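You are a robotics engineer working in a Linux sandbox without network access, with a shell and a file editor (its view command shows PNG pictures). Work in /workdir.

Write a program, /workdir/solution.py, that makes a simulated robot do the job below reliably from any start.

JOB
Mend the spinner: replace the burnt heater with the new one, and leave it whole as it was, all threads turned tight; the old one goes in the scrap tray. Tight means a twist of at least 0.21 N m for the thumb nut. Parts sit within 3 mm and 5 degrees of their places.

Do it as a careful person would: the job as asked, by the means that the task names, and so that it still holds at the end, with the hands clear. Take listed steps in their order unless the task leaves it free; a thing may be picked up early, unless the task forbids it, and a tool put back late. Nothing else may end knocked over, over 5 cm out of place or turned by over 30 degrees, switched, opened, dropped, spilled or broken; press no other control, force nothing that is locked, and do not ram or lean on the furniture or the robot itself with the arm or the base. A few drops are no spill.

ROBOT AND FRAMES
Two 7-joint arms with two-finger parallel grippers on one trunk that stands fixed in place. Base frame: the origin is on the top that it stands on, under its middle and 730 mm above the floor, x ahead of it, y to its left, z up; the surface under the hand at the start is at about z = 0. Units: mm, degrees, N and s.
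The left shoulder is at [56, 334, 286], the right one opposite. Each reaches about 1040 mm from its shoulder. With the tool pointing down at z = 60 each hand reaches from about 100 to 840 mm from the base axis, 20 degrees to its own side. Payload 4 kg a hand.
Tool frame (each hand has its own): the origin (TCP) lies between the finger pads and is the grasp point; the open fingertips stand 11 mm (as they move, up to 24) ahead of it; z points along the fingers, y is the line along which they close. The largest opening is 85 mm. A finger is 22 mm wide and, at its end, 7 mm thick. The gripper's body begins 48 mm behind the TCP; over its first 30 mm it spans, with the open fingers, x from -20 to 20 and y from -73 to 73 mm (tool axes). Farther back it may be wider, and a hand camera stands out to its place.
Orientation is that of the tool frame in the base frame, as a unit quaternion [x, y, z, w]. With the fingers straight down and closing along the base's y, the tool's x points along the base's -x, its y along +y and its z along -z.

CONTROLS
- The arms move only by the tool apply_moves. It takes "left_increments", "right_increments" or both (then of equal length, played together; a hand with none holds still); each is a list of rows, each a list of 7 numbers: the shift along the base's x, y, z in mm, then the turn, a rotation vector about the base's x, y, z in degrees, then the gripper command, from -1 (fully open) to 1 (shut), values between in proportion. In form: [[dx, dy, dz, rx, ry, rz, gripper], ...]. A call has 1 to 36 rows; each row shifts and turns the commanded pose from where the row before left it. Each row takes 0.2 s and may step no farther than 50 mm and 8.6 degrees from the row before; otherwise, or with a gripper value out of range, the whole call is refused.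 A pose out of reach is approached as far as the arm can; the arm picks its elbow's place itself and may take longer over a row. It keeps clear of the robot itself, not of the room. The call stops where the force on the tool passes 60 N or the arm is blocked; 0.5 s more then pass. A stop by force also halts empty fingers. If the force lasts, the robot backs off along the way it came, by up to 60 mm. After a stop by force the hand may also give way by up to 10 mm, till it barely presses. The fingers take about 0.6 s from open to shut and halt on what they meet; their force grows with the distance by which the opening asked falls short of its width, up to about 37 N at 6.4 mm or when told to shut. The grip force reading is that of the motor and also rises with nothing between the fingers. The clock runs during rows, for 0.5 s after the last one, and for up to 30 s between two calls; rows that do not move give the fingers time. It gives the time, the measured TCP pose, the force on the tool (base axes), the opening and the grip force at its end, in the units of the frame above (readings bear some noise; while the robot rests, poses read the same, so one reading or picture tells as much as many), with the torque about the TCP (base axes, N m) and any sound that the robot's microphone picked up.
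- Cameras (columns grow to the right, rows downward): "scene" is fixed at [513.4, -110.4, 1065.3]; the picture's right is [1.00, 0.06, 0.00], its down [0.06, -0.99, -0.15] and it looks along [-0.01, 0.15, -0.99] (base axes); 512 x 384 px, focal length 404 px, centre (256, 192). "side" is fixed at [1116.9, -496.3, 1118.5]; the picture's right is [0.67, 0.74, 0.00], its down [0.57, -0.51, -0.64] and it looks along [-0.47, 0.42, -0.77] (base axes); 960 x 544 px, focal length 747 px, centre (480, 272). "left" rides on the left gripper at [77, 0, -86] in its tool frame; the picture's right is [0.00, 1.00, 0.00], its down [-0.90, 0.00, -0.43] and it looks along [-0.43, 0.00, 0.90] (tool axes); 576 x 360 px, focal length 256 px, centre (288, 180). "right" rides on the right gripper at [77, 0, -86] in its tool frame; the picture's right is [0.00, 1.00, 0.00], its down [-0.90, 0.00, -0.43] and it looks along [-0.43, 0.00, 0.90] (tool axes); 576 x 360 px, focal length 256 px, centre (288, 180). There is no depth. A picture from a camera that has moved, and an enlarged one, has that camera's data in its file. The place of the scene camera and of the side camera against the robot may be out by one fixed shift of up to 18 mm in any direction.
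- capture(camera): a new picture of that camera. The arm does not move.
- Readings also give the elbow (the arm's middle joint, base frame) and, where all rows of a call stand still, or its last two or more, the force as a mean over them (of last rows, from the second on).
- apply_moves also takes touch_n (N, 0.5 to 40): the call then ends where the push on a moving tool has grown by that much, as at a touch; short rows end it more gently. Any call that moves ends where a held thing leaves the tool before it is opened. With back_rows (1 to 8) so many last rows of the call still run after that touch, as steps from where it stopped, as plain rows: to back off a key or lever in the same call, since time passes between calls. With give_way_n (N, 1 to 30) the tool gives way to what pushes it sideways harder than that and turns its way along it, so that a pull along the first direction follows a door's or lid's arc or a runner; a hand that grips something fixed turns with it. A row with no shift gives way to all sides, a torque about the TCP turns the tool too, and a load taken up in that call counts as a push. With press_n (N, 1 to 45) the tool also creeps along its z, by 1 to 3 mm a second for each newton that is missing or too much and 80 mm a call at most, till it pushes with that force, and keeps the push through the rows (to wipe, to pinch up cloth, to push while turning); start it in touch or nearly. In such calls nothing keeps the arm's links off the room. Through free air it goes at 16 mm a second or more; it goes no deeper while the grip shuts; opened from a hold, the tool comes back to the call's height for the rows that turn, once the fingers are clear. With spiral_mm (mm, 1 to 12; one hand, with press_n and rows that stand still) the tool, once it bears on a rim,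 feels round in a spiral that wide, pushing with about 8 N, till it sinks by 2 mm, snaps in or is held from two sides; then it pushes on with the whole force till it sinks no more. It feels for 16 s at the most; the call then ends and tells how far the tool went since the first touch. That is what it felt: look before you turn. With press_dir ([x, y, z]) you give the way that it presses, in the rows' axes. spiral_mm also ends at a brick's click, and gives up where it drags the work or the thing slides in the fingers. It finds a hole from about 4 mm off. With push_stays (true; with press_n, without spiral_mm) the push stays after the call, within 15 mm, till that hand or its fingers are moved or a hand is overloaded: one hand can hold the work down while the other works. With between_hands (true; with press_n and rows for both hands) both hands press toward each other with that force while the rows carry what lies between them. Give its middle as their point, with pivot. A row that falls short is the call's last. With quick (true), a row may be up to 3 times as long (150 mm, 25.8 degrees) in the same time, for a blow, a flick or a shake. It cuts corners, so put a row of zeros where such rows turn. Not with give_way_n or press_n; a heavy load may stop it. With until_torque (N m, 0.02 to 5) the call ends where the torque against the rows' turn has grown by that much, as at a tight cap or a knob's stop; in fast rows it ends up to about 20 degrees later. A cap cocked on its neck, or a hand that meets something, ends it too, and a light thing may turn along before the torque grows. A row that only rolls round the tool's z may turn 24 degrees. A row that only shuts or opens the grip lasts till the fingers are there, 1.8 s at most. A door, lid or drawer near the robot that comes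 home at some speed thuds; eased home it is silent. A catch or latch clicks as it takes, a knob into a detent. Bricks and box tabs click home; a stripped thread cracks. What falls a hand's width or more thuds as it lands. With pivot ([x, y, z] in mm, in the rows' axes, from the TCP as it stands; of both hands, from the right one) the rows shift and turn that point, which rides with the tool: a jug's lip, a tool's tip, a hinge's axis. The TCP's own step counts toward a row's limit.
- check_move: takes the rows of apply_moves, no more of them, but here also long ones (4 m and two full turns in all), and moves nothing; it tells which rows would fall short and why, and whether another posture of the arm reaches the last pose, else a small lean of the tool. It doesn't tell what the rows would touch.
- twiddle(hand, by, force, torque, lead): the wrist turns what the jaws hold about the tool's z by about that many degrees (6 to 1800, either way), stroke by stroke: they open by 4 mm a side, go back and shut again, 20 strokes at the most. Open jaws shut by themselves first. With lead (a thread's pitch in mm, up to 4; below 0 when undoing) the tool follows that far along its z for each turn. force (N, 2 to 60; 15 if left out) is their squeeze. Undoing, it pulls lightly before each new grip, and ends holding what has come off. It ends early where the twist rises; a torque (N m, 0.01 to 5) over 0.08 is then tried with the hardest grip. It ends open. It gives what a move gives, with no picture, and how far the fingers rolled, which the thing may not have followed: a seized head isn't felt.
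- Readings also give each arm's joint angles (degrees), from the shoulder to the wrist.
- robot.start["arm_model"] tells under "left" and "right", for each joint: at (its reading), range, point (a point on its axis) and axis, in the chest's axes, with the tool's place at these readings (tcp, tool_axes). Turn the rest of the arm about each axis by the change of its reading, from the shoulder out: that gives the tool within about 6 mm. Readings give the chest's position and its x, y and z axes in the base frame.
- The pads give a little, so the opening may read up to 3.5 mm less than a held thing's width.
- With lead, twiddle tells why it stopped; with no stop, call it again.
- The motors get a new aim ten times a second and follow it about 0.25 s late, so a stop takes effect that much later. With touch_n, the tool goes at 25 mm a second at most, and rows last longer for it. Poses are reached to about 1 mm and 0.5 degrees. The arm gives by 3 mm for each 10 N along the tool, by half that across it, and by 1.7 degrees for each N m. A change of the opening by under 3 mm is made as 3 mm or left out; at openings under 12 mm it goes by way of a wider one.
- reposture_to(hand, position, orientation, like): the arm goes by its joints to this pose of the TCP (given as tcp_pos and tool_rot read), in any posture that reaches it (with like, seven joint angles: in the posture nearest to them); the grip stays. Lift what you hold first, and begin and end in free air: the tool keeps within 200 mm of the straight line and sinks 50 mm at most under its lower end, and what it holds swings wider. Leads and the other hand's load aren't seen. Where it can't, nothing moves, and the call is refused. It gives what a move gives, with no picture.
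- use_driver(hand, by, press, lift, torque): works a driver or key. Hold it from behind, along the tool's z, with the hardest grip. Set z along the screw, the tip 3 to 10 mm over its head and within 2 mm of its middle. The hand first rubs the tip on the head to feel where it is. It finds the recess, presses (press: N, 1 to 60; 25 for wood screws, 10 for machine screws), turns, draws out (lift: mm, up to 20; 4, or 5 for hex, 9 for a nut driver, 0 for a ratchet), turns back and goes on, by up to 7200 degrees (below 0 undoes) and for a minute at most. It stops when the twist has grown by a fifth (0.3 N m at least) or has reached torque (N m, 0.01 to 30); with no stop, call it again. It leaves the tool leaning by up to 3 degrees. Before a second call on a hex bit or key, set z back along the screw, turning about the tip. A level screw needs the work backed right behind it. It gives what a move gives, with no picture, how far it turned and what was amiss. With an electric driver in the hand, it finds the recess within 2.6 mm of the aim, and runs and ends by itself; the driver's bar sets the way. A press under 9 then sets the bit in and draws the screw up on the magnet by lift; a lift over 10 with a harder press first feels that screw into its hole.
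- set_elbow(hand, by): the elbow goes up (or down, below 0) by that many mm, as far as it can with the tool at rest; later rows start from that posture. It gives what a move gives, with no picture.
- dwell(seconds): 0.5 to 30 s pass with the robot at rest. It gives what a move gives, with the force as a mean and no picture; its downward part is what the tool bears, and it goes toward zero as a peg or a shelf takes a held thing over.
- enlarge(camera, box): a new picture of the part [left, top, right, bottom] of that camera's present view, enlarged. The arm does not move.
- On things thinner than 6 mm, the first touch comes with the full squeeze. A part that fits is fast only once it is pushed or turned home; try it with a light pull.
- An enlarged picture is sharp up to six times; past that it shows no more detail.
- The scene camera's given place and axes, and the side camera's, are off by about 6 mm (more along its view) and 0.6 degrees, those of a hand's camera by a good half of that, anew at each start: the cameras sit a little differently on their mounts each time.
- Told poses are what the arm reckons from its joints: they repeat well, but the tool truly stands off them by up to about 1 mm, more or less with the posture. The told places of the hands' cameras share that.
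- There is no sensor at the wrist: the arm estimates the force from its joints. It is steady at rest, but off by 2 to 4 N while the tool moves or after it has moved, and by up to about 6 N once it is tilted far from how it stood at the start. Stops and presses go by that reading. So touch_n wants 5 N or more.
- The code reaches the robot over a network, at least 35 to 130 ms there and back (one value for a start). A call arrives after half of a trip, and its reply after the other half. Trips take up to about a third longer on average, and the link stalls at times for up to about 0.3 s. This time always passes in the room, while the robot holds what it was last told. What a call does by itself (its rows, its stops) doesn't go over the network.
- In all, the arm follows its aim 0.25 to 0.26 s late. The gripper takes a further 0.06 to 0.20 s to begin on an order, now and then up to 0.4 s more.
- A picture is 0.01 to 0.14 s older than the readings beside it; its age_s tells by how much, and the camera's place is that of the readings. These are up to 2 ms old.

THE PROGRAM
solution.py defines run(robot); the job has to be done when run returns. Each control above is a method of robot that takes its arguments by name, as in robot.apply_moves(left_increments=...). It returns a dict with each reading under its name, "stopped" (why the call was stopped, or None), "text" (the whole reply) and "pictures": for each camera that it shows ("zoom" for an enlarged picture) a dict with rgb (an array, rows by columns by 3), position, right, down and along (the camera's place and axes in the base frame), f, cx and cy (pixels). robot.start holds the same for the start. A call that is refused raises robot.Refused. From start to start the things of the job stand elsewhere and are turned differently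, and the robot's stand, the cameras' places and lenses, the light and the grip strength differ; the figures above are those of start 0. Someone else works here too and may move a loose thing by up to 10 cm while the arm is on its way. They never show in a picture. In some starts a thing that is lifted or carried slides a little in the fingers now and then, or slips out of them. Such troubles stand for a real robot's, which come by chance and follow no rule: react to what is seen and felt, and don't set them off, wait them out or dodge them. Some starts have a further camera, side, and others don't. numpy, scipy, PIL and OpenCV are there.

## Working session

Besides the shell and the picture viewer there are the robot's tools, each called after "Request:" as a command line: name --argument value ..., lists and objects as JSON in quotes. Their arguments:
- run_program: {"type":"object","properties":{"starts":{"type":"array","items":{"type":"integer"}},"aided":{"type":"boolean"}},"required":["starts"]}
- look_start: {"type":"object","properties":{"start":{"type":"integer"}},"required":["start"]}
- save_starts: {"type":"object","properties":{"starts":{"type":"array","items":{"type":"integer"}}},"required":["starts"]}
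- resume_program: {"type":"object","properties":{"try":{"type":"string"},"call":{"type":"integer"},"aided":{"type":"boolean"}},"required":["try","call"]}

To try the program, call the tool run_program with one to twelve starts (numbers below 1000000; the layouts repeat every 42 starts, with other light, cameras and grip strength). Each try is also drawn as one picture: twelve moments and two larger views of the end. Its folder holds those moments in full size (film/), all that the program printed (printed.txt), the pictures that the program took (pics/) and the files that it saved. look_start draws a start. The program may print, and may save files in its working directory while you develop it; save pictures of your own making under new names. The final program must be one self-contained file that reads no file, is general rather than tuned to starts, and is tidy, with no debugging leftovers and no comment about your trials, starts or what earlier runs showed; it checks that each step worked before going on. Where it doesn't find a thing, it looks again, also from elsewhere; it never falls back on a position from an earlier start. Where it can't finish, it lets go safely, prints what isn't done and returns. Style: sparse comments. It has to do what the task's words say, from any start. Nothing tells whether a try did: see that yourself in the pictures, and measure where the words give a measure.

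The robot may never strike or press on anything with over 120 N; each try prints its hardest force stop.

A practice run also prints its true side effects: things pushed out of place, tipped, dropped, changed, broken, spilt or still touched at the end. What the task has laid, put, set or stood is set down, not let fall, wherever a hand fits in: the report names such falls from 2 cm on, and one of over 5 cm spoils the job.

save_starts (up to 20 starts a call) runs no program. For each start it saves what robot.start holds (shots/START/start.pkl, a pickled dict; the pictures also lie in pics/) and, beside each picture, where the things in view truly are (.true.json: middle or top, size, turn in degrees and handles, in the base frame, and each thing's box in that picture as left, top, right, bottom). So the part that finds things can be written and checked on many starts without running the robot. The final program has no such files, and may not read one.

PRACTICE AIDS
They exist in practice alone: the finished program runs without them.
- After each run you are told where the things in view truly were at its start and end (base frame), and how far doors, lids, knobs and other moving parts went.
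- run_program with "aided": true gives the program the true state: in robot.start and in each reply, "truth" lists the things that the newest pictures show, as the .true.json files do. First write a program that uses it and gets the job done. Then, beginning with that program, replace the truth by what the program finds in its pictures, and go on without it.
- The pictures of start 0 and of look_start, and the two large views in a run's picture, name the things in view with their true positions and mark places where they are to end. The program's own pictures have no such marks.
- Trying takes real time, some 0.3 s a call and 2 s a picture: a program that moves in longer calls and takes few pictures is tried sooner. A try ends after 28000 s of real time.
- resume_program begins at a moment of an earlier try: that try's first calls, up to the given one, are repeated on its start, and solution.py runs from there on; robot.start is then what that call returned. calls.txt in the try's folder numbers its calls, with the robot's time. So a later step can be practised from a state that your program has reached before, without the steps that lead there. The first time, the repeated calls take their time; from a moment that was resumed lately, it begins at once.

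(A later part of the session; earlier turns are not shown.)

```bash
cd /workdir; cat dev/p1_vision.py
```

```text
"""Replaces the burnt heater of the floss maker's spinner, working with the right arm and its camera."""
from dataclasses import dataclass

import cv2
import numpy as np
from scipy.optimize import least_squares
from scipy.signal import fftconvolve
from scipy.spatial.transform import Rotation as Rot

UP = np.array([0.0, 0.0, 1.0])
LEVEL = Rot.identity()
DOWN = Rot.from_quat([0, 1, 0, 0])

# Lengths in mm. A ring is a circular edge: (radius, height).
BOWL = [(119.4, 58.0), (131.0, 88.2)]
STACK = [(13.15, 122.0), (3.3, 122.0), (29.0, 87.9)]
BOWL_FLOOR, SPINDLE_TOP, THREAD_LENGTH, PITCH = 49.0, 115.0, 6.0, 1.0
TRAY_FLOOR, TRAY_RIM, TRAY_SIZE = 4.0, 20.0, np.array([130.0, 150.0])
TABLE_MIDDLE = np.array([450.0, -50.0, 0.0])
CAMERA = np.array([77.0, 0.0, -87.0])
CAMERA_AXES = np.array([[0, 1, 0], [-0.9021, 0, -0.4315], [-0.4315, 0, 0.9021]])
CLEAR = 160.0
STROKE = 300.0

# Colours as ranges of hue (degrees), saturation and value.
TRAY_RED = (-16, 12), (70, 255), (35, 255)
TRAY_GREEN = (95, 155), (70, 255), (35, 255)
LID_RED = (-10, 24), (90, 255), (35, 255)
BRASS = (28, 62), (100, 255), (40, 255)
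SOOT = (0, 360), (0, 255), (0, 85)
STEEL = (0, 360), (0, 70), (60, 255)


@dataclass(eq=False)
class Part:
    """A round part. Its place is the middle of its top, and its rings count from there."""
    name: str
    height: float
    width: float
    rings: list
    colour: tuple
    seat: float
    grasp: float
    place: np.ndarray = None

    @property
    def radius(self):
        return max(r for r, _ in self.rings)


class Trouble(Exception):
    pass


class Slipped(Trouble):
    pass


def wrap(angle):
    return (angle + 180) % 360 - 180


def heading(angle):
    return np.array([np.cos(np.radians(angle)), np.sin(np.radians(angle)), 0.0])


def at_height(point, z):
    return np.array([point[0], point[1], z], float)


def apart(a, b):
    return np.hypot(a[0] - b[0], a[1] - b[1])


def attitude(yaw, pitch=0.0):
    """The tool pointing down, turned about the vertical and then about the line on which the jaws close."""
    return Rot.from_euler("z", yaw, degrees=True) * DOWN * Rot.from_euler("y", pitch, degrees=True)


def tilt_of(turn):
    return np.degrees(np.arccos(np.clip(turn.apply(UP)[2], -1, 1)))


def has_colour(rgb, colour):
    (h0, h1), (s0, s1), (v0, v1) = colour
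    h, s, v = cv2.cvtColor(rgb, cv2.COLOR_RGB2HSV).astype(int).transpose(2, 0, 1)
    return ((2 * h - h0) % 360 <= h1 - h0) & (s >= s0) & (s <= s1) & (v >= v0) & (v <= v1)


class View:
    """A picture and its camera. The mount corrects the told pose: a shift and a turn in the camera's axes."""

    def __init__(self, picture, mount=np.zeros(6), shift=np.zeros(3)):
        self.rgb = np.ascontiguousarray(picture["rgb"], np.uint8)
        self.lab = cv2.cvtColor(self.rgb, cv2.COLOR_RGB2LAB).astype(np.float32)
        self.told_place = np.array(picture["position"], float)
        self.told_axes = np.array([picture[k] for k in ("right", "down", "along")], float)
        self.f, self.centre = picture["f"], np.array([picture["cx"], picture["cy"]]) - 0.5
        self.correct(mount, shift)

    def correct(self, mount, shift):
        self.place = self.told_place + mount[:3] @ self.told_axes - shift
        self.axes = Rot.from_rotvec(mount[3:], degrees=True).as_matrix() @ self.told_axes
        self.tool_rot = Rot.from_matrix(self.told_axes.T @ CAMERA_AXES)
        self.tool_pos = self.told_place - self.tool_rot.apply(CAMERA) - shift

    def project(self, points):
        c = (points - self.place) @ self.axes.T
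        return self.f * c[..., :2] / np.maximum(c[..., 2:], 1.0) + self.centre

    def pixel_size(self, point):
        return max((point - self.place) @ self.axes[2], 30.0) / self.f

    def sample(self, image, uv):
        u, v = np.clip(uv, -9, 9999).astype(np.float32).transpose(2, 0, 1)
        inside = (u > 1) & (v > 1) & (u < image.shape[1] - 2) & (v < image.shape[0] - 2)
        return cv2.remap(image, u, v, cv2.INTER_LINEAR, borderMode=cv2.BORDER_REPLICATE), inside

    def plan(self, image, middle, cells, step, turn=LEVEL):
        """The picture laid out on a plane through middle; the first index runs along the plane's x."""
        k = np.arange(-cells, cells + 1) * step
        x, y, _ = turn.as_matrix().T
        blur = max(0.5 * step / self.pixel_size(middle), 0.5)
        grid = middle + k[:, None, None] * x + k[:, None] * y
        return self.sample(cv2.GaussianBlur(image, (0, 0), blur), self.project(grid))


def match_rings(view, rings, guess, reach, turn=LEVEL, colour=None):
    """Where, within reach of guess and in its plane, the picture's edges follow the rings best, and how well."""
    step = max(max(r for r, _ in rings) / 45, 0.6, reach / 250)
    n = int(reach / step) + 1
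    score, tint = 0, 1
    for radius, height in rings:
        m = int(radius / step) + 3
        k = np.arange(-m, m + 1)
        w = (k[:, None] + 1j * k) * step
        middle = guess + turn.apply(height * UP)
        plan, inside = view.plan(view.lab, middle, n + m, step, turn)
        g = cv2.Sobel(plan, -1, 0, 1) + 1j * cv2.Sobel(plan, -1, 1, 0)
        field = (g * g).sum(-1) / ((abs(g) ** 2).sum(-1) + 25.0 ** 2) * inside
        band = np.exp(-((abs(w) - radius) / step) ** 2)
        score = score + fftconvolve(field, band / band.sum() * np.exp(-2j * np.angle(w)), "valid").real
        if colour and radius == rings[0][0]:
            face = (abs(w) < radius - 0.5) & (abs(w) > rings[1][0] + 0.5)
            painted = has_colour(view.plan(view.rgb, middle, n + m, step, turn)[0], colour)
            tint = 0.5 + 0.5 * fftconvolve(painted, face / face.sum(), "valid")
    score = score * tint / len(rings)
    i, j = np.unravel_index(score.argmax(), score.shape)
    return guess + turn.apply([i - n, j - n, 0]) * step, score[i, j]


def ring_points(rings, place, turn, phase=0.0):
    a = np.arange(72) * np.pi / 36 + phase
    return place + turn.apply(np.vstack([np.c_[r * np.cos(a), r * np.sin(a), np.full(len(a), h)] for r, h in rings]))


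def find_edges(view, rings, place, turn, window):
    """For each point of the rings: the nearest clear edge, the direction across it, and a weight."""
    size = view.pixel_size(place + turn.apply(rings[0][1] * UP))
    uv = view.project(ring_points(rings, place, turn))
    along = view.project(ring_points(rings, place, turn, 0.01)) - uv
    along /= np.linalg.norm(along, axis=1, keepdims=True) + 1e-9
    across = along[:, ::-1] * [1, -1]
    half = max(window / size, 2.0)
    s = np.arange(-np.ceil(2 * half) - 2, np.ceil(2 * half) + 3) / 2
    strips = [view.sample(view.lab, (uv + t * along)[:, None] + s[:, None] * across[:, None]) for t in (-1.5, 0, 1.5)]
    profile = sum(p for p, _ in strips) / 3
    slope = np.linalg.norm(profile[:, 3:] - profile[:, :-3], axis=-1)
    s = (s[3:] + s[:-3]) / 2
    peak = np.zeros_like(slope)
    peak[:, 1:-1] = (slope[:, 1:-1] >= slope[:, :-2]) & (slope[:, 1:-1] >= slope[:, 2:])
    merit = peak * np.sqrt(slope) * np.exp(-0.5 * (s / half) ** 2)
    i = np.clip(merit.argmax(1), 1, len(s) - 2)
    a, b, c = (slope[np.arange(len(i)), i + k] for k in (-1, 0, 1))
    offset = s[i] + 0.25 * np.clip((a - c) / np.minimum(a - 2 * b + c, -1e-6), -1, 1)
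    weight = (merit.max(1) > 0) * strips[1][1].all(1) * np.clip(b / 4 - 1, 0, 1)
    return uv + offset[:, None] * across, across * size, weight


def misfit(view, rings, place, turn, edges):
    points, across, weight = edges
    return ((view.project(ring_points(rings, place, turn)) - points) * across).sum(1) * weight


def fit_rings(view, rings, place, turn=LEVEL, free=2, windows=(2.0, 1.0, 0.5)):
    """Refines the first free ones of x, y, z and the two tilts; also gives the share of the rings that was seen."""
    def pose(values):
        p = np.r_[values, np.zeros(6 - free)]
        return place + p[:3], Rot.from_rotvec(p[3:], degrees=True) * turn

    values = np.zeros(free)
    slack = max(0.3, 0.6 * view.pixel_size(place + rings[0][1] * UP))
    for window in windows:
        edges = find_edges(view, rings, *pose(values), window)
        values = least_squares(lambda v: np.r_[misfit(view, rings, *pose(v), edges), 0.03 * v], values,
                               loss="cauchy", f_scale=max(slack, window / 3), max_nfev=20).x
    seen = (edges[2] > 0.5) & (abs(misfit(view, rings, *pose(values), edges)) < slack)
    return *pose(values), seen.mean()


def find_tray(view, colour, guess, reach):
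    """The middle of the floor of the tray of that colour near guess, and how much it is shaped like a tray."""
    step = max(reach / 250, 1.5)
    n = int(reach / step)
    plan, inside = view.plan(view.rgb, at_height(guess, TRAY_RIM), n, step)
    mask = cv2.morphologyEx((has_colour(plan, colour) & inside).astype(np.uint8), cv2.MORPH_CLOSE, np.ones((3, 3)))
    best = guess, 0.0
    for outline in cv2.findContours(mask, cv2.RETR_EXTERNAL, cv2.CHAIN_APPROX_SIMPLE)[0]:
        (j, i), sides, _ = cv2.minAreaRect(outline)
        sides = np.maximum(np.sort(sides) * step, 1)
        filled = cv2.contourArea(cv2.convexHull(outline)) * step ** 2 / sides.prod()
        score = filled * np.minimum(sides / TRAY_SIZE, TRAY_SIZE / sides).prod()
        if score > best[1]:
            best = at_height(guess[:2] + (np.array([i, j]) - n) * step, TRAY_FLOOR), score
    return best


def calibrate(sights, shift):
    """The camera's mount, the spindle's place and the worst disagreement, from (view, rings, place) of the machine."""
    def errors(x):
        for view, _, _ in sights:
            view.correct(x[:6], shift)
        misses = [misfit(v, rings, at_height(x[6:], 0), LEVEL, e) for (v, rings, _), e in zip(sights, edges)]
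        return np.concatenate([*misses, x[:3] * 0.1, x[3:6] * 0.7])

    edges = [find_edges(view, rings, place, LEVEL, 1.0) for view, rings, place in sights]
    x = np.r_[np.zeros(6), np.mean([place[:2] for _, _, place in sights], axis=0)]
    for scale in (2.0, 0.5, 0.25):
        x = least_squares(errors, x, loss="cauchy", f_scale=scale, x_scale="jac", max_nfev=30).x
        errors(x)
        if scale < 1:
            edges = [find_edges(view, rings, at_height(x[6:], 0), LEVEL, 0.8) for view, rings, _ in sights]
    spindle = at_height(x[6:], 0)
    again = [fit_rings(view, rings, spindle) for view, rings, _ in sights]
    return x[:6], spindle, max(apart(place, spindle) if seen > 0.3 else np.inf for place, _, seen in again)
```

```bash
cd /workdir; cat dev/p2_arm.py dev/p3_job.py
```

```text
class Arm:
    """Keeps the commanded pose of one arm, so that it can be sent to places rather than by steps."""

    def __init__(self, robot, hand):
        self.robot, self.hand, self.reading = robot, hand, robot.start
        self.shoulder = at_height(robot.start["arm_model"][hand]["point"][0], robot.start["chest position"][2])
        self.grip = 1 - min(self.read("gripper_width"), 85) / 42.5
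        self.holding = False
        self.sync()

    def read(self, name):
        return np.array(self.reading[f"{self.hand}_{name}"], float)

    def sync(self):
        self.pos, self.rot = self.read("tcp_pos"), Rot.from_quat(self.read("tool_rot"))
        x, y, z = self.rot.as_matrix().T
        joints = self.read("joint angles")
        rough = self.facing(self.pos, joints[6])
        self.yaw = rough + wrap(np.degrees(np.arctan2(-y[0], y[1])) - rough)
        self.pitch = np.degrees(np.arctan2(x[2], -z[2]))

    def bearing(self, point):
        return np.degrees(np.arctan2(point[1] - self.shoulder[1], point[0] - self.shoulder[0]))

    def facing(self, point, wrist=0.0):
        """The yaw at that point with the last joint at about wrist; at 0 the camera is on the far side."""
        return self.bearing(point) - 180 + wrist

    def pitch_for(self, *points):
        """The least pitch that brings the wrist within the arm's reach at all these points."""
        for pitch in sorted(range(-24, 45, 2), key=abs):
            s, c = 309 * np.sin(np.radians(pitch)), 309 * np.cos(np.radians(pitch))
            if all(255 < np.hypot(apart(p, self.shoulder) - s, p[2] + c - self.shoulder[2]) < 712 for p in points):
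                return pitch
        return 44 if apart(points[0], self.shoulder) > 500 else 0

    def move(self, pos=None, yaw=None, pitch=None, step=40.0, turn=8.4, **how):
        """Goes there in a straight line; False if it was stopped or fell short."""
        start = np.r_[self.pos, self.yaw, self.pitch]
        goal = np.r_[self.pos if pos is None else pos, self.yaw if yaw is None else yaw,
                     self.pitch if pitch is None else pitch]
        way = goal - start
        count = int(np.ceil(max(1, np.linalg.norm(way[:3]) / step, np.hypot(*way[3:]) / turn)))
        for first in range(0, count, 36):
            rows = []
            for k in range(first, min(first + 36, count)):
                aim = start + way * (k + 1) / count
                # Rows count in tenths, so each one makes up for the rounding of the one before.
                shift = np.round(aim[:3] - self.pos, 1)
                spin = (attitude(*aim[3:]) * self.rot.inv()).as_rotvec(degrees=True)
                spin = np.round(spin * min(1, 8.5 / (np.linalg.norm(spin) + 1e-9)), 1)
                self.pos, self.rot = self.pos + shift, Rot.from_rotvec(spin, degrees=True) * self.rot
                rows.append([*shift.tolist(), *spin.tolist(), float(self.grip)])
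            self.yaw, self.pitch = aim[3:]
            self.reading = self.robot.apply_moves(**{f"{self.hand}_increments": rows}, **how)
            miss = self.read("tcp_pos") - self.pos
            askew = np.degrees((Rot.from_quat(self.read("tool_rot")) * self.rot.inv()).magnitude())
            if self.reading["stopped"] or "press_n" in how or np.linalg.norm(miss) > 4 or askew > 3:
                self.sync()
                return False
            if np.linalg.norm(self.read("contact_force")) < 5 and way.any():
                self.pos = self.pos + 0.25 * miss
        return True

    def jaws(self, width):
        self.grip = float(np.clip(1 - width / 42.5, -1, 1))
        self.move()
        return float(self.read("gripper_width"))

    def settle(self):
        self.reading = self.robot.dwell(seconds=0.5)

    def stand_over(self, point):
        """Goes there with the elbow up and the last joint in the middle of its range."""
        self.reading = self.robot.reposture_to(
            hand=self.hand, position=point.tolist(), orientation=attitude(self.facing(point)).as_quat().tolist(),
            like=[float(self.bearing(point)), 30, 0, 70, 0, 80, 0])
        self.sync()


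class Job:
    def __init__(self, robot):
        self.robot, self.arm = robot, Arm(robot, "right")
        self.mount, self.shift = np.zeros(6), np.zeros(3)
        self.machine = self.scrap = self.spares = None
        self.held = self.in_hand = None
        heater = [(28.0, 0.0), (23.6, -0.8), (23.5, -25.5)]
        self.nut = Part("thumb nut", 17.0, 27.5, [(13.15, 0.0), (3.3, 0.0)], BRASS, 122.0, 9.0)
        self.lid = Part("lid", 26.0, 34.0, [(16.0, 0.0), (3.57, 0.0), (29.0, -17.0)], LID_RED, 105.0, 9.0)
        self.old = Part("burnt heater", 26.0, 55.5, heater, SOOT, 84.0, 0.0)
        self.new = Part("new heater", 26.0, 55.5, heater, STEEL, 84.0, 0.0)
        self.parts = [self.nut, self.lid, self.old, self.new]

    # Looking

    def snap(self, point=None, span=0.0):
        """A picture from the hand: the whole view, or enlarged to span mm around a point."""
        self.arm.settle()
        if point is None:
            return View(self.robot.capture(camera="right")["pictures"]["right"], self.mount, self.shift)
        c = CAMERA_AXES @ (self.arm.rot.inv().apply(point - self.arm.pos) - CAMERA) - self.mount[:3]
        half = np.clip(128 * span / c[2], 30, 180) * np.array([1.6, 1.0])
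        middle = np.clip([288, 180] + 256 * c[:2] / c[2], half, [576, 360] - half)
        box = [int(v) for v in (*(middle - half), *(middle + half))]
        return View(self.robot.enlarge(camera="right", box=box)["pictures"]["zoom"], self.mount, self.shift)

    def room_views(self):
        names = [name for name in ("scene", "side") if name in self.robot.start["pictures"]]
        return [View(self.robot.capture(camera=name)["pictures"][name]) for name in names]

    def sweep(self):
        """Pictures of the whole bench: from the fixed cameras, then from the hand at several places."""
        yield from self.room_views()
        for angle, distance in ((35, 430), (70, 480), (100, 480), (0, 380), (-30, 330)):
            spot = at_height(self.arm.shoulder + distance * heading(angle), 400)
            self.go(spot, self.arm.facing(spot), clear=400)
            yield self.snap()
        yield from self.room_views()

    def find_machine(self):
        def guesses():
            views = [View(picture) for picture in self.robot.start["pictures"].values()]
            yield max((match_rings(view, BOWL, TABLE_MIDDLE, 550) for view in views), key=lambda found: found[1])
            for view in self.sweep():
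                yield match_rings(view, BOWL, TABLE_MIDDLE, 550)

        for place, score in guesses():
            if score > 0.4 and 150 < apart(place, self.arm.shoulder) < 720:
                spot = at_height(place, 400)
                try:
                    self.arm.stand_over(spot)
                except self.robot.Refused:
                    self.go(spot, self.arm.facing(spot), clear=400)
                place, score = match_rings(self.snap(), BOWL, place, 160)
                if score > 0.5:
                    self.machine = place
                    return
        raise Trouble("the floss maker was not found")

    def calibrate_camera(self):
        """Views the spindle from several sides and heights, which tells how the camera really sits."""
        for attempt in range(3):
            sights, shifts = [], []
            for z, wrist, aside in ((380, 0, 0), (330, 110, 60), (280, -110, 60), (170, -110, 0), (170, 110, 0), (170, 0, 0)):
                yaw = self.arm.facing(self.machine, wrist + 25 * attempt)
                self.go(at_height(self.machine + aside * heading(self.arm.bearing(self.machine)), z), yaw)
                view = self.snap()
                shifts.append(view.tool_pos + self.shift - self.arm.read("tcp_pos"))
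                place, score = match_rings(view, BOWL, self.machine, 130)
                if score < 0.35:
                    continue
                if apart(place, self.machine) > 25:
                    self.machine, sights = place, []
                sights.append((view, BOWL, fit_rings(view, BOWL, place, free=3, windows=(5, 3, 1.5, 1))[0]))
                if not aside and z < 200:
                    view = self.snap(at_height(place, 105), 85)
                    top, score = match_rings(view, STACK, place, 12)
                    top, _, seen = fit_rings(view, STACK, top, free=3)
                    if seen > 0.5:
                        sights.append((view, STACK, top))
            if len(sights) >= 7:
                shift = np.mean(shifts, axis=0)
                mount, spindle, worst = calibrate(sights, shift)
                if worst < 1.0:
                    self.mount, self.shift, self.machine = mount, shift, spindle
                    return [view for view, rings, _ in sights if rings is BOWL]
        raise Trouble("the spinner could not be seen clearly")

    def search_tray(self, colour, views):
        best = max((find_tray(view, colour, TABLE_MIDDLE, 600) for view in views), key=lambda found: found[1])
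        if best[1] < 0.7:
            for view in self.sweep():
                best = max(best, find_tray(view, colour, TABLE_MIDDLE, 600), key=lambda found: found[1])
                if best[1] > 0.7:
                    break
        if best[1] < 0.4:
            raise Trouble("a tray was not found")
        return best[0]

    def survey(self):
        left = Arm(self.robot, "left")
        left.move(at_height(left.pos, 420))
        self.arm.move(at_height(self.arm.pos, 420))
        left.move(np.array([290.0, 490.0, 420.0]))
        self.arm.jaws(85)
        self.find_machine()
        views = self.calibrate_camera() + self.room_views()
        for part in (self.nut, self.lid, self.old):
            part.place = at_height(self.machine, part.seat)
        self.scrap, self.spares = self.search_tray(TRAY_RED, views), self.search_tray(TRAY_GREEN, views)
        self.new.place = self.spares + self.new.height * UP

    def see_machine(self):
        """Measures the machine's place anew from over it; what lies in the bowl goes along with it."""
        for z, wrist in ((CLEAR, None), (CLEAR, None), (260, 0), (CLEAR, 40), (360, -40), (CLEAR, 0), (CLEAR, -40)):
            if wrist is not None or apart(self.arm.pos, self.machine) > 30 or self.arm.pos[2] < z - 10:
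                yaw = self.arm.yaw if wrist is None else self.arm.facing(self.machine, wrist)
                self.go(at_height(self.machine, z), yaw, self.arm.pitch)
            view = self.snap()
            place, score = match_rings(view, BOWL, self.machine, 130)
            place, _, seen = fit_rings(view, BOWL, place, windows=(3, 1.5, 0.7))
            if score > 0.3 and seen > 0.3:
                moved = place - self.machine
                for part in self.parts:
                    if part.place is not None and apart(part.place, self.machine) < BOWL[0][0]:
                        part.place = part.place + moved
                self.machine = place
                if z == CLEAR and apart(self.arm.pos, place) < 30:
                    return
        raise Trouble("the floss maker was lost from view")

    def see_scrap(self):
        for attempt in range(5):
            if attempt == 2:
                self.scrap = self.search_tray(TRAY_RED, self.room_views())
            spot = at_height(self.scrap - 55 * heading(self.arm.bearing(self.scrap)), 190 + 30 * (attempt % 3))
            self.go(spot, self.arm.facing(spot), self.arm.pitch if self.held else self.arm.pitch_for(spot))
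            view = self.snap()
            place, score = find_tray(view, TRAY_RED, self.scrap, 230)
            if score > 0.25:
                self.scrap = place
            if score > 0.75:
                return view
        raise Trouble("the scrap tray was lost from view")

    def resting_heights(self, part, point):
        """The heights that the part's top can have when it stands at that point."""
        distance = apart(point, self.machine)
        if distance < 8:
            return [part.seat] + [part.seat + THREAD_LENGTH] * (part is self.nut)
        if distance < BOWL[0][0]:
            return [BOWL_FLOOR + part.height]
        return [TRAY_FLOOR + part.height, part.height]

    def measure(self, part, guess):
        """Looks at the part from close by: its place and tilt, or None."""
        for attempt in range(3):
            yaw, pitch = self.approach(part, guess)
            self.go(guess - attitude(yaw, pitch).apply(52 * UP), yaw, pitch)
            view = self.snap(guess - 5 * UP, 2 * part.radius + 50)
            place, score = match_rings(view, part.rings, guess, 22, colour=part.colour)
            loose, turn, seen = fit_rings(view, part.rings, place, free=5, windows=(2.5, 1.5, 0.8, 0.5))
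            if score < 0.35 or seen < 0.45:
                return None
            z = min(self.resting_heights(part, loose), key=lambda h: abs(h - loose[2]))
            if abs(z - loose[2]) < 4 and tilt_of(turn) < 6:
                sight = (loose - view.place) / (loose - view.place)[2]
                place, turn, _ = fit_rings(view, part.rings, loose + sight * (z - loose[2]), windows=(1.0, 0.5))
            else:
                place = loose
            if np.linalg.norm(place - guess) < 8:
                break
            guess = place
        return place, turn

    def candidates(self, part, view, around, reach):
        found = []
        for z in {BOWL_FLOOR + part.height, TRAY_FLOOR + part.height, part.seat}:
            place, score = match_rings(view, part.rings, at_height(around, z), reach, colour=part.colour)
            if score > 0.35 and min(abs(h - z) for h in self.resting_heights(part, place)) < 1:
                found.append((score, place))
        return [place for _, place in sorted(found, key=lambda f: -f[0])]

    def locate(self, part):
        """Finds the part: where it was last, else in wider and wider views."""
        def guesses():
            yield part.place
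            for z, wrist, reach in ((230, 0, 150), (330, 90, 250), (330, -90, 250)):
                spot = at_height(part.place, z)
                pitch = self.arm.pitch_for(spot)
                self.go(spot, self.arm.facing(spot, 0 if pitch else wrist), pitch)
                yield from self.candidates(part, self.snap(), part.place, reach)
            for view in self.sweep():
                yield from self.candidates(part, view, at_height(self.arm.pos, 0), 400)

        self.arm.jaws(85)
        for guess in guesses():
            found = self.measure(part, guess)
            if found:
                part.place = found[0]
                return found[1]
        raise Trouble(f"the {part.name} was not found")

    def see_in_hand(self):
        """Measures how the held part sits in the fingers: its place in the tool's frame and the pitch that levels it."""
        part, (offset, pitch) = self.held, self.in_hand
        view = self.snap(self.arm.pos + self.arm.rot.apply(offset + 5 * UP), 2 * part.radius + 40)
        guess = view.tool_pos + view.tool_rot.apply(offset)
        best = None
        for extra in (0, 12, -12, 25, -25):
            turn = view.tool_rot * attitude(0, pitch + extra).inv()
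            place, _ = match_rings(view, part.rings, guess, 14, turn)
            fit = fit_rings(view, part.rings, place, turn, free=5, windows=(2.5, 1.5, 0.8, 0.5))
            if abs(view.tool_rot.inv().apply(fit[0] - view.tool_pos)[1]) < 2 and (not best or fit[2] > best[2]):
                best = fit
            if best and best[2] > 0.65:
                break
        if not best or best[2] < 0.4:
            return False
        place, turn, _ = best
        axis = (view.tool_rot.inv() * turn).apply(UP)
        level = np.degrees(np.arctan2(axis[0], -axis[2]))
        if abs(level - pitch) < 2.5:
            level = pitch
            place = fit_rings(view, part.rings, place, view.tool_rot * attitude(0, pitch).inv(), 3, (1.0, 0.5))[0]
        self.in_hand = view.tool_rot.inv().apply(place - view.tool_pos), level
        return True

    # Moving

    def step(self, *where, **how):
        """One move, after which a held part must still be in the fingers."""
        done = self.arm.move(*where, **how)
        if self.held and abs(self.arm.read("gripper_width") - self.held.width) > 4:
            part, self.held = self.held, None
            part.place = at_height(self.arm.pos, self.resting_heights(part, self.arm.pos)[0])
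            raise Slipped(f"the {part.name} slipped out of the fingers")
        return done

    def go(self, pos, yaw, pitch=0.0, clear=CLEAR):
        """Goes over what stands on the bench to that pose."""
        arm = self.arm
        if apart(pos, arm.pos) > 12 or abs(yaw - arm.yaw) + abs(pitch - arm.pitch) > 10:
            if arm.pos[2] < clear - 2:
                self.step(at_height(arm.pos, clear))
            self.step(at_height(pos, max(pos[2], clear)), yaw, pitch)
            if pos[2] >= clear:
                return
        self.step(pos, yaw, pitch)

    def approach(self, part, place, pitch=0):
        """The yaw and pitch at which the hand stays clearest of the bowl, the other parts and the robot's post."""
        pitch = pitch or self.arm.pitch_for(place + part.grasp * UP, at_height(place, CLEAR))
        if pitch or apart(place, self.machine) < 8:
            return self.arm.facing(place), pitch
        half = part.width / 2 + 9
        shape = np.array([[x, s * y, z] for s in (-1, 1) for x, y, z in (
            (11, half + 7, 22), (-11, half + 7, 22), (11, half + 16, -8), (-11, half + 16, -8),
            (20, 73, -45), (-20, 73, -45), (60, 30, -65), (105, 30, -65))])
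        things = [(self.machine, BOWL[0][0] - 3, BOWL[1][0], BOWL[1][1]), (self.machine, 0, 29, self.lid.seat),
                  (self.machine, 0, 3, SPINDLE_TOP), (np.zeros(3), 0, 75, 1000)]
        things += [(p.place, 0, p.radius, p.place[2]) for p in self.parts if p is not part]

        def cost(wrist):
            points = place + part.grasp * UP + attitude(self.arm.facing(place, wrist)).apply(shape)
            total = abs(wrist) / 30
            for middle, inner, outer, top in things:
                r = np.linalg.norm(points[:, :2] - middle[:2], axis=1)
                gap = np.max([inner - r, r - outer, points[:, 2] - top], axis=0)
                total += (np.maximum(15 - gap, 0) ** 2).sum()
            return total

        return self.arm.facing(place, min(range(-135, 136, 15), key=cost)), 0

    def hold(self, part):
        """Shuts the fingers and checks that the part is between them."""
        if abs(self.arm.jaws(0) - part.width) > 3:
            self.arm.jaws(85)
            return False
        offset = self.arm.rot.inv().apply(part.place - self.arm.read("tcp_pos")) * [1, 0, 1]
        self.held, self.in_hand = part, (offset, self.arm.pitch)
        return True

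    def release(self):
        part, self.held = self.held, None
        part.place = self.arm.read("tcp_pos") + self.arm.rot.apply(self.in_hand[0])
        self.arm.jaws(part.width + 16)
        self.step(self.arm.pos + 45 * UP, step=15)

    def pick(self, part, pitch=0):
        for attempt in range(5):
            self.locate(part)
            yaw, pitch = self.approach(part, part.place, pitch)
            axis = attitude(yaw, pitch).apply(UP)
            grasp = part.place + (part.grasp - 14) * UP - 14 * axis
            self.arm.jaws(part.width + 18)
            self.go(grasp + 40 * UP, yaw, pitch)
            if self.step(grasp, step=5, touch_n=8) and self.hold(part):
                if self.step(grasp + 45 * UP, step=5, touch_n=14):
                    return
                self.step(grasp, step=5, touch_n=6)
                self.release()
            self.step(at_height(self.arm.pos, max(self.arm.pos[2], grasp[2] + 50)))
        raise Trouble(f"the {part.name} could not be picked up")

    def pose_for(self, top, yaw):
        """The TCP, yaw and pitch that hold the part level with the middle of its top there."""
        offset, pitch = self.in_hand
        return top - attitude(yaw, pitch).apply(offset), yaw, pitch

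    def lower(self, top):
        """Lowers the held part till it touches; tells how far above that place it stands."""
        self.step(*self.pose_for(top - 4 * UP, self.arm.yaw), step=5, touch_n=6)
        return self.height_over(top)

    def height_over(self, top):
        return (self.arm.read("tcp_pos") + self.arm.rot.apply(self.in_hand[0]) - top)[2]

    def set_down(self, floor, yaw):
        """Stands the held part on that point."""
        top = floor + self.held.height * UP
        self.go(*self.pose_for(top + 25 * UP, yaw))
        self.see_in_hand()
        self.step(*self.pose_for(top + 12 * UP, yaw), step=5, touch_n=6)
        for _ in range(3):
            if self.lower(top) > -3 or self.arm.reading["stopped"]:
                break
            top = top - 5 * UP
        if self.height_over(top) > 10:
            self.step(self.arm.pos + 40 * UP)
            return False
        self.release()
        return True

    def parking(self, part):
        """A free spot on the bowl's floor, on the side away from the shoulder, and the yaw for it."""
        angle, distance = (48, 76) if part is self.nut else (-32, 70)
        for turn in (0, 40, -40, 80, -80):
            wrist = angle + turn
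            spot = at_height(self.machine + distance * heading(self.arm.bearing(self.machine) + wrist), BOWL_FLOOR)
            if all(apart(p.place, spot) > p.radius + part.radius + 18 for p in self.parts if p is not part):
                break
        return spot, self.arm.facing(self.machine, wrist)

    def fit_on(self, top):
        """Slides the held part down the spindle till its top is at that height."""
        part = self.held
        for attempt in range(4):
            yaw = self.arm.facing(self.machine)
            self.go(at_height(self.machine, CLEAR), yaw, self.in_hand[1])
            self.see_machine()
            if not self.see_in_hand():
                return False
            self.step(*self.pose_for(at_height(self.machine, SPINDLE_TOP + 5 + part.height), yaw), step=10)
            if part is self.new:
                self.step(*self.pose_for(at_height(self.machine, top + 14), yaw), step=5, touch_n=6)
            seat = at_height(self.machine, top)
            gap = self.lower(seat)
            if gap > 2 and attempt:
                self.step(press_n=8, spiral_mm=4, press_dir=[0, 0, -1])
                self.step(self.arm.pos - (self.height_over(seat) + 4) * UP, step=5, touch_n=6)
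                gap = self.height_over(seat)
            if abs(gap) < 2:
                self.release()
                return True
            self.step(at_height(self.arm.pos, CLEAR), step=5, touch_n=14)
        return False

    # The steps of the job

    def retry(self, action, *args):
        for _ in range(6):
            try:
                if action(*args):
                    return
            except Slipped as slip:
                print(slip)
                self.robot.dwell(seconds=2)
        raise Trouble("it did not work after several tries")

    def grip_nut(self, top, wrist):
        """Shuts the fingers on the nut on the spindle, at the start of a stroke."""
        arm, grasp = self.arm, at_height(self.machine, top + self.nut.grasp)
        yaw = arm.facing(self.machine, wrist)
        arm.jaws(self.nut.width + 14)
        if np.linalg.norm(arm.pos - grasp) > 6:
            self.go(grasp + 32 * UP, yaw)
            if not arm.move(grasp, step=5, touch_n=8):
                return False
        else:
            arm.move(grasp, yaw, 0)
        return abs(arm.jaws(0) - self.nut.width) < 2

    def unscrew(self):
        arm, nut, risen = self.arm, self.nut, 0.0
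        self.locate(nut)
        for _ in range(16):
            if not self.grip_nut(nut.seat + min(risen, THREAD_LENGTH), -STROKE / 2):
                arm.jaws(85)
                self.see_machine()
                continue
            rise = PITCH * STROKE / 360
            risen += rise
            pull = 2.0 if risen > THREAD_LENGTH + 2 * rise else 0.0
            arm.move(arm.pos + (rise + pull) * UP, arm.yaw + STROKE)
            if risen > THREAD_LENGTH:
                nut.place = at_height(self.machine, arm.read("tcp_pos")[2] - nut.grasp)
                back = arm.pos.copy()
                if arm.move(back + 12 * UP, step=2, touch_n=9):
                    nut.place = nut.place + 12 * UP
                    self.hold(nut)
                    return
                arm.move(back - pull * UP)
        raise Trouble("the thumb nut did not come off")

    def park(self, part):
        if not self.held:
            self.pick(part)
        return self.set_down(*self.parking(part))

    def scrap_old(self):
        if not self.held:
            self.pick(self.old, self.arm.pitch_for(at_height(self.scrap, CLEAR), at_height(self.machine, self.old.seat)))
        self.see_scrap()
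        if not self.set_down(self.scrap, self.arm.facing(self.scrap)):
            return False
        view = self.see_scrap()
        place, score = match_rings(view, self.old.rings, self.scrap + self.old.height * UP, 60, colour=SOOT)
        if score > 0.35:
            self.old.place = place
        else:
            self.locate(self.old)
        return apart(self.old.place, self.scrap) < 32

    def assemble(self, part):
        top = part.seat + THREAD_LENGTH * (part is self.nut)
        if not self.held:
            self.pick(part, self.arm.pitch_for(at_height(self.machine, top + part.grasp)))
        if not self.fit_on(top):
            self.set_down(*self.parking(part))
            return False
        turn = self.locate(part)
        return apart(part.place, self.machine) < 2.5 and abs(part.place[2] - top) < 1 and tilt_of(turn) < 4

    def is_tight(self):
        """Turns on in small steps. Only a tight nut both resists and makes the fingers ride up on its corners."""
        arm = self.arm
        base, least, twist, rode = arm.read("moment")[2], np.inf, 0.0, 0.0
        for _ in range(14):
            arm.move(yaw=arm.yaw - 4, turn=2)
            least = min(least, arm.read("gripper_width"))
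            rode = max(rode, arm.read("gripper_width") - least)
            twist = max(twist, arm.read("moment")[2] - base)
            if twist > 0.27 and rode > 0.5:
                return True
        return False

    def tighten(self):
        arm, nut, sunk = self.arm, self.nut, 0.0
        for _ in range(24):
            if not self.grip_nut(nut.seat + max(THREAD_LENGTH - sunk, 0), STROKE / 2):
                arm.jaws(85)
                self.see_machine()
                continue
            if sunk > THREAD_LENGTH and self.is_tight():
                arm.jaws(nut.width + 16)
                arm.move(arm.pos + 40 * UP)
                return
            start, yaw = arm.yaw, arm.facing(self.machine, -STROKE / 2)
            drop = np.clip(THREAD_LENGTH - sunk, 0, PITCH * (start - yaw) / 360)
            limit = {"until_torque": 0.35} if sunk + drop > THREAD_LENGTH - 0.3 else {}
            if not arm.move(arm.pos - (drop + 0.5 * (sunk == 0)) * UP, yaw, **limit):
                sunk = max(sunk, THREAD_LENGTH)
            sunk += max(PITCH * (start - arm.yaw) / 360, 0.01)
        raise Trouble("the thumb nut did not come tight")

    def check_whole(self):
        self.nut.place = at_height(self.machine, self.nut.seat)
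        self.locate(self.nut)
        if apart(self.nut.place, self.machine) > 3 or abs(self.nut.place[2] - self.nut.seat) > 1:
            raise Trouble("the thumb nut is not down on the lid")

    def withdraw(self):
        """Sets down what is still held and takes the hand clear."""
        try:
            if self.held:
                self.set_down(*self.parking(self.held))
        except Slipped as slip:
            print(slip)
        if self.held:
            self.step(self.arm.pos - self.arm.pos[2] * UP, step=5, touch_n=6)
            self.release()
        self.arm.jaws(85)
        self.arm.move(at_height(self.arm.pos, max(self.arm.pos[2], 300)))


def run(robot):
    job = Job(robot)
    steps = [
        ("find the machine and the trays", job.survey),
        ("undo the thumb nut", job.unscrew),
        ("put the thumb nut aside", lambda: job.retry(job.park, job.nut)),
        ("take the lid off", lambda: job.retry(job.park, job.lid)),
        ("put the burnt heater in the scrap tray", lambda: job.retry(job.scrap_old)),
        ("fit the new heater", lambda: job.retry(job.assemble, job.new)),
        ("put the lid on", lambda: job.retry(job.assemble, job.lid)),
        ("put the thumb nut on", lambda: job.retry(job.assemble, job.nut)),
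        ("tighten the thumb nut", job.tighten),
        ("check the spinner", job.check_whole),
    ]
    for number, (_, action) in enumerate(steps):
        try:
            action()
        except (Trouble, robot.Refused) as trouble:
            print(f"Stopped: {trouble}. Not done: {'; '.join(name for name, _ in steps[number:])}.")
            break
    else:
        print("The spinner is mended.")
    job.withdraw()
```

```bash
cd /workdir; cat dev/hooks.py dev/build.sh; wc runs/014_start2/log.txt; ls runs/014_start2 | head -50
```

```text
# ---- dev hooks
import pickle, time, traceback, functools
np.set_printoptions(precision=1, suppress=True, linewidth=220)
_f = open('log.txt', 'w'); _T = {}; _n = [0, 0]; _depth = [0]; _stack = []
def LOG(*a): print(' ' * _depth[0], *a, file=_f, flush=True)
_NAMES = {'thumb nut': 'thumb nut', 'lid': 'spinner lid', 'burnt heater': 'burnt heater', 'new heater': 'new heater'}
class Proxy:
    def __init__(self, robot): self.r = robot; self.start = robot.start; self.Refused = robot.Refused; self.t = 0; self.note(robot.start)
    def note(self, r):
        for t in r.get('truth') or []:
            c = np.array(t.get('centre', t.get('top'))); o = _T.get(t['name'])
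            if o is not None and t['name'] not in _NAMES.values() and np.linalg.norm(c[:2] - o['c'][:2]) > 3: LOG('!!MOVED', t['name'], o['c'], c)
            _T[t['name']] = dict(t, c=c, n=_n[1])
    def __getattr__(self, name):
        def call(**k):
            r = getattr(self.r, name)(**k); _n[0] += 1
            if name in ('capture', 'enlarge'):
                _n[1] += 1; self.note(r); p = dict(list(r['pictures'].values())[0])
                p['rgb'] = np.asarray(p['rgb']); J = _job[0]
                pickle.dump(dict(pic=p, truth=r.get('truth'), mount=J.mount, shift=J.shift, machine=J.machine, stack=list(_stack), held=J.held and J.held.name, in_hand=J.in_hand), open('p%03d_%s.pkl' % (_n[1], _stack[-1] if _stack else ''), 'wb'))
                LOG('pic', _n[1], k)
            elif name != 'dwell':
                extra = [l[:150] for l in r['text'].split('\n') if not l.startswith(('left_', 'chest', 'right_', 't:'))]
                rows = k.get('right_increments'); self.t = r['t']
                LOG('#%d t%.0f' % (_n[0], r['t']), name[:4], '' if not rows else '%d%s g%.2f' % (len(rows), np.sum(rows, 0)[:6], rows[-1][6]), {a: b for a, b in k.items() if 'incr' not in a} or '', '->', r['right_tcp_pos'], 'F', r['right_contact_force'], 'Mz', r['right_moment'][2], 'w', r['right_gripper_width'], r['right_grasp_force'], 'J', np.round(r['right_joint angles']).astype(int), extra or '')
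            return r
        return call
_job = [None]
def _truth(part):
    t = _T.get(_NAMES[part.name])
    return None if t is None else (t['c'] + [0, 0, part.height / 2], t.get('tilt'), 'age', _n[1] - t['n'])
def _wrap(name):
    f = getattr(Job, name)
    def g(self, *a, **k):
        _job[0] = self; LOG('>', name, *[getattr(x, 'name', getattr(x, '__name__', x if not isinstance(x, list) else '')) for x in a]); _depth[0] += 1; _stack.append(name)
        try: r = f(self, *a, **k)
        except BaseException as e:
            LOG('!!EXC', name, repr(e)); raise
        finally: _depth[0] -= 1; _stack.pop()
        s = ''
        if name == 'measure': s = (None if r is None else (r[0], 'tilt %.1f' % tilt_of(r[1])), 'TRUE', _truth(a[0]))
        elif name in ('see_machine', 'calibrate_camera', 'find_machine'): s = (self.machine, self.mount if name[0] == 'c' else '', 'TRUE', _T.get('hire floss maker', {}).get('c'))
        elif name == 'see_scrap': s = (self.scrap, 'TRUE', _T.get('scrap tray', {}).get('c'))
        elif name == 'see_in_hand':
            t = _truth(self.held); s = (r, self.in_hand[0], '%.1f' % self.in_hand[1], 'TRUE', t and (self.arm.rot.inv().apply(t[0] - self.arm.read('tcp_pos')), t[1:]))
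        elif name == 'hold': s = (r, self.in_hand)
        elif not isinstance(r, (list, View)): s = r
        LOG('<', name, str(s).replace('array', '').replace('np.float64', ''))
        return r
    setattr(Job, name, g)
for _k in [k for k, v in vars(Job).items() if callable(v) and k not in ('__init__', 'snap', 'sweep', 'step', 'go', 'approach', 'resting_heights', 'pose_for', 'height_over', 'parking', 'room_views', 'candidates', 'retry', 'grip_nut')]: _wrap(_k)
def _wrapf(name, fmt):
    f = globals()[name]
    def g(*a, **k):
        r = f(*a, **k); LOG('.', name, fmt(r)); return r
    globals()[name] = g
_wrapf('match_rings', lambda r: '%s %.2f' % (r[0], r[1])); _wrapf('fit_rings', lambda r: '%s tilt %.1f seen %.2f' % (r[0], tilt_of(r[1]), r[2])); _wrapf('find_tray', lambda r: '%s %.2f' % r); _wrapf('calibrate', lambda r: 'worst %.2f' % r[2])
_run = run
def run(robot):
    try: _run(Proxy(robot))
    except Exception:
        LOG('!!CRASH', traceback.format_exc()); raise
cd /workdir; cat dev/p1_vision.py dev/p2_arm.py dev/p3_job.py > dev/main.py
if [ "$1" = final ]; then cp dev/main.py solution.py; else cat dev/main.py dev/hooks.py > solution.py; fi
python3 -m py_compile solution.py && wc -l dev/main.py
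  500 10740 56134 runs/014_start2/log.txt
calls.txt
film
film.png
log.txt
p001_find_machine.pkl
p002_calibrate_camera.pkl
p003_calibrate_camera.pkl
p004_calibrate_camera.pkl
p005_calibrate_camera.pkl
p006_calibrate_camera.pkl
p007_calibrate_camera.pkl
p008_calibrate_camera.pkl
p009_calibrate_camera.pkl
p010_calibrate_camera.pkl
p011_survey.pkl
p012_survey.pkl
p013_measure.pkl
p014_see_in_hand.pkl
p015_measure.pkl
p016_see_in_hand.pkl
p017_measure.pkl
p018_see_scrap.pkl
p019_see_in_hand.pkl
p020_see_scrap.pkl
p021_measure.pkl
p022_see_machine.pkl
p023_see_in_hand.pkl
p024_measure.pkl
p025_measure.pkl
p026_see_machine.pkl
p027_see_in_hand.pkl
p028_measure.pkl
p029_measure.pkl
p030_see_machine.pkl
p031_see_in_hand.pkl
p032_measure.pkl
p033_measure.pkl
pics
printed.txt
solution.py
```

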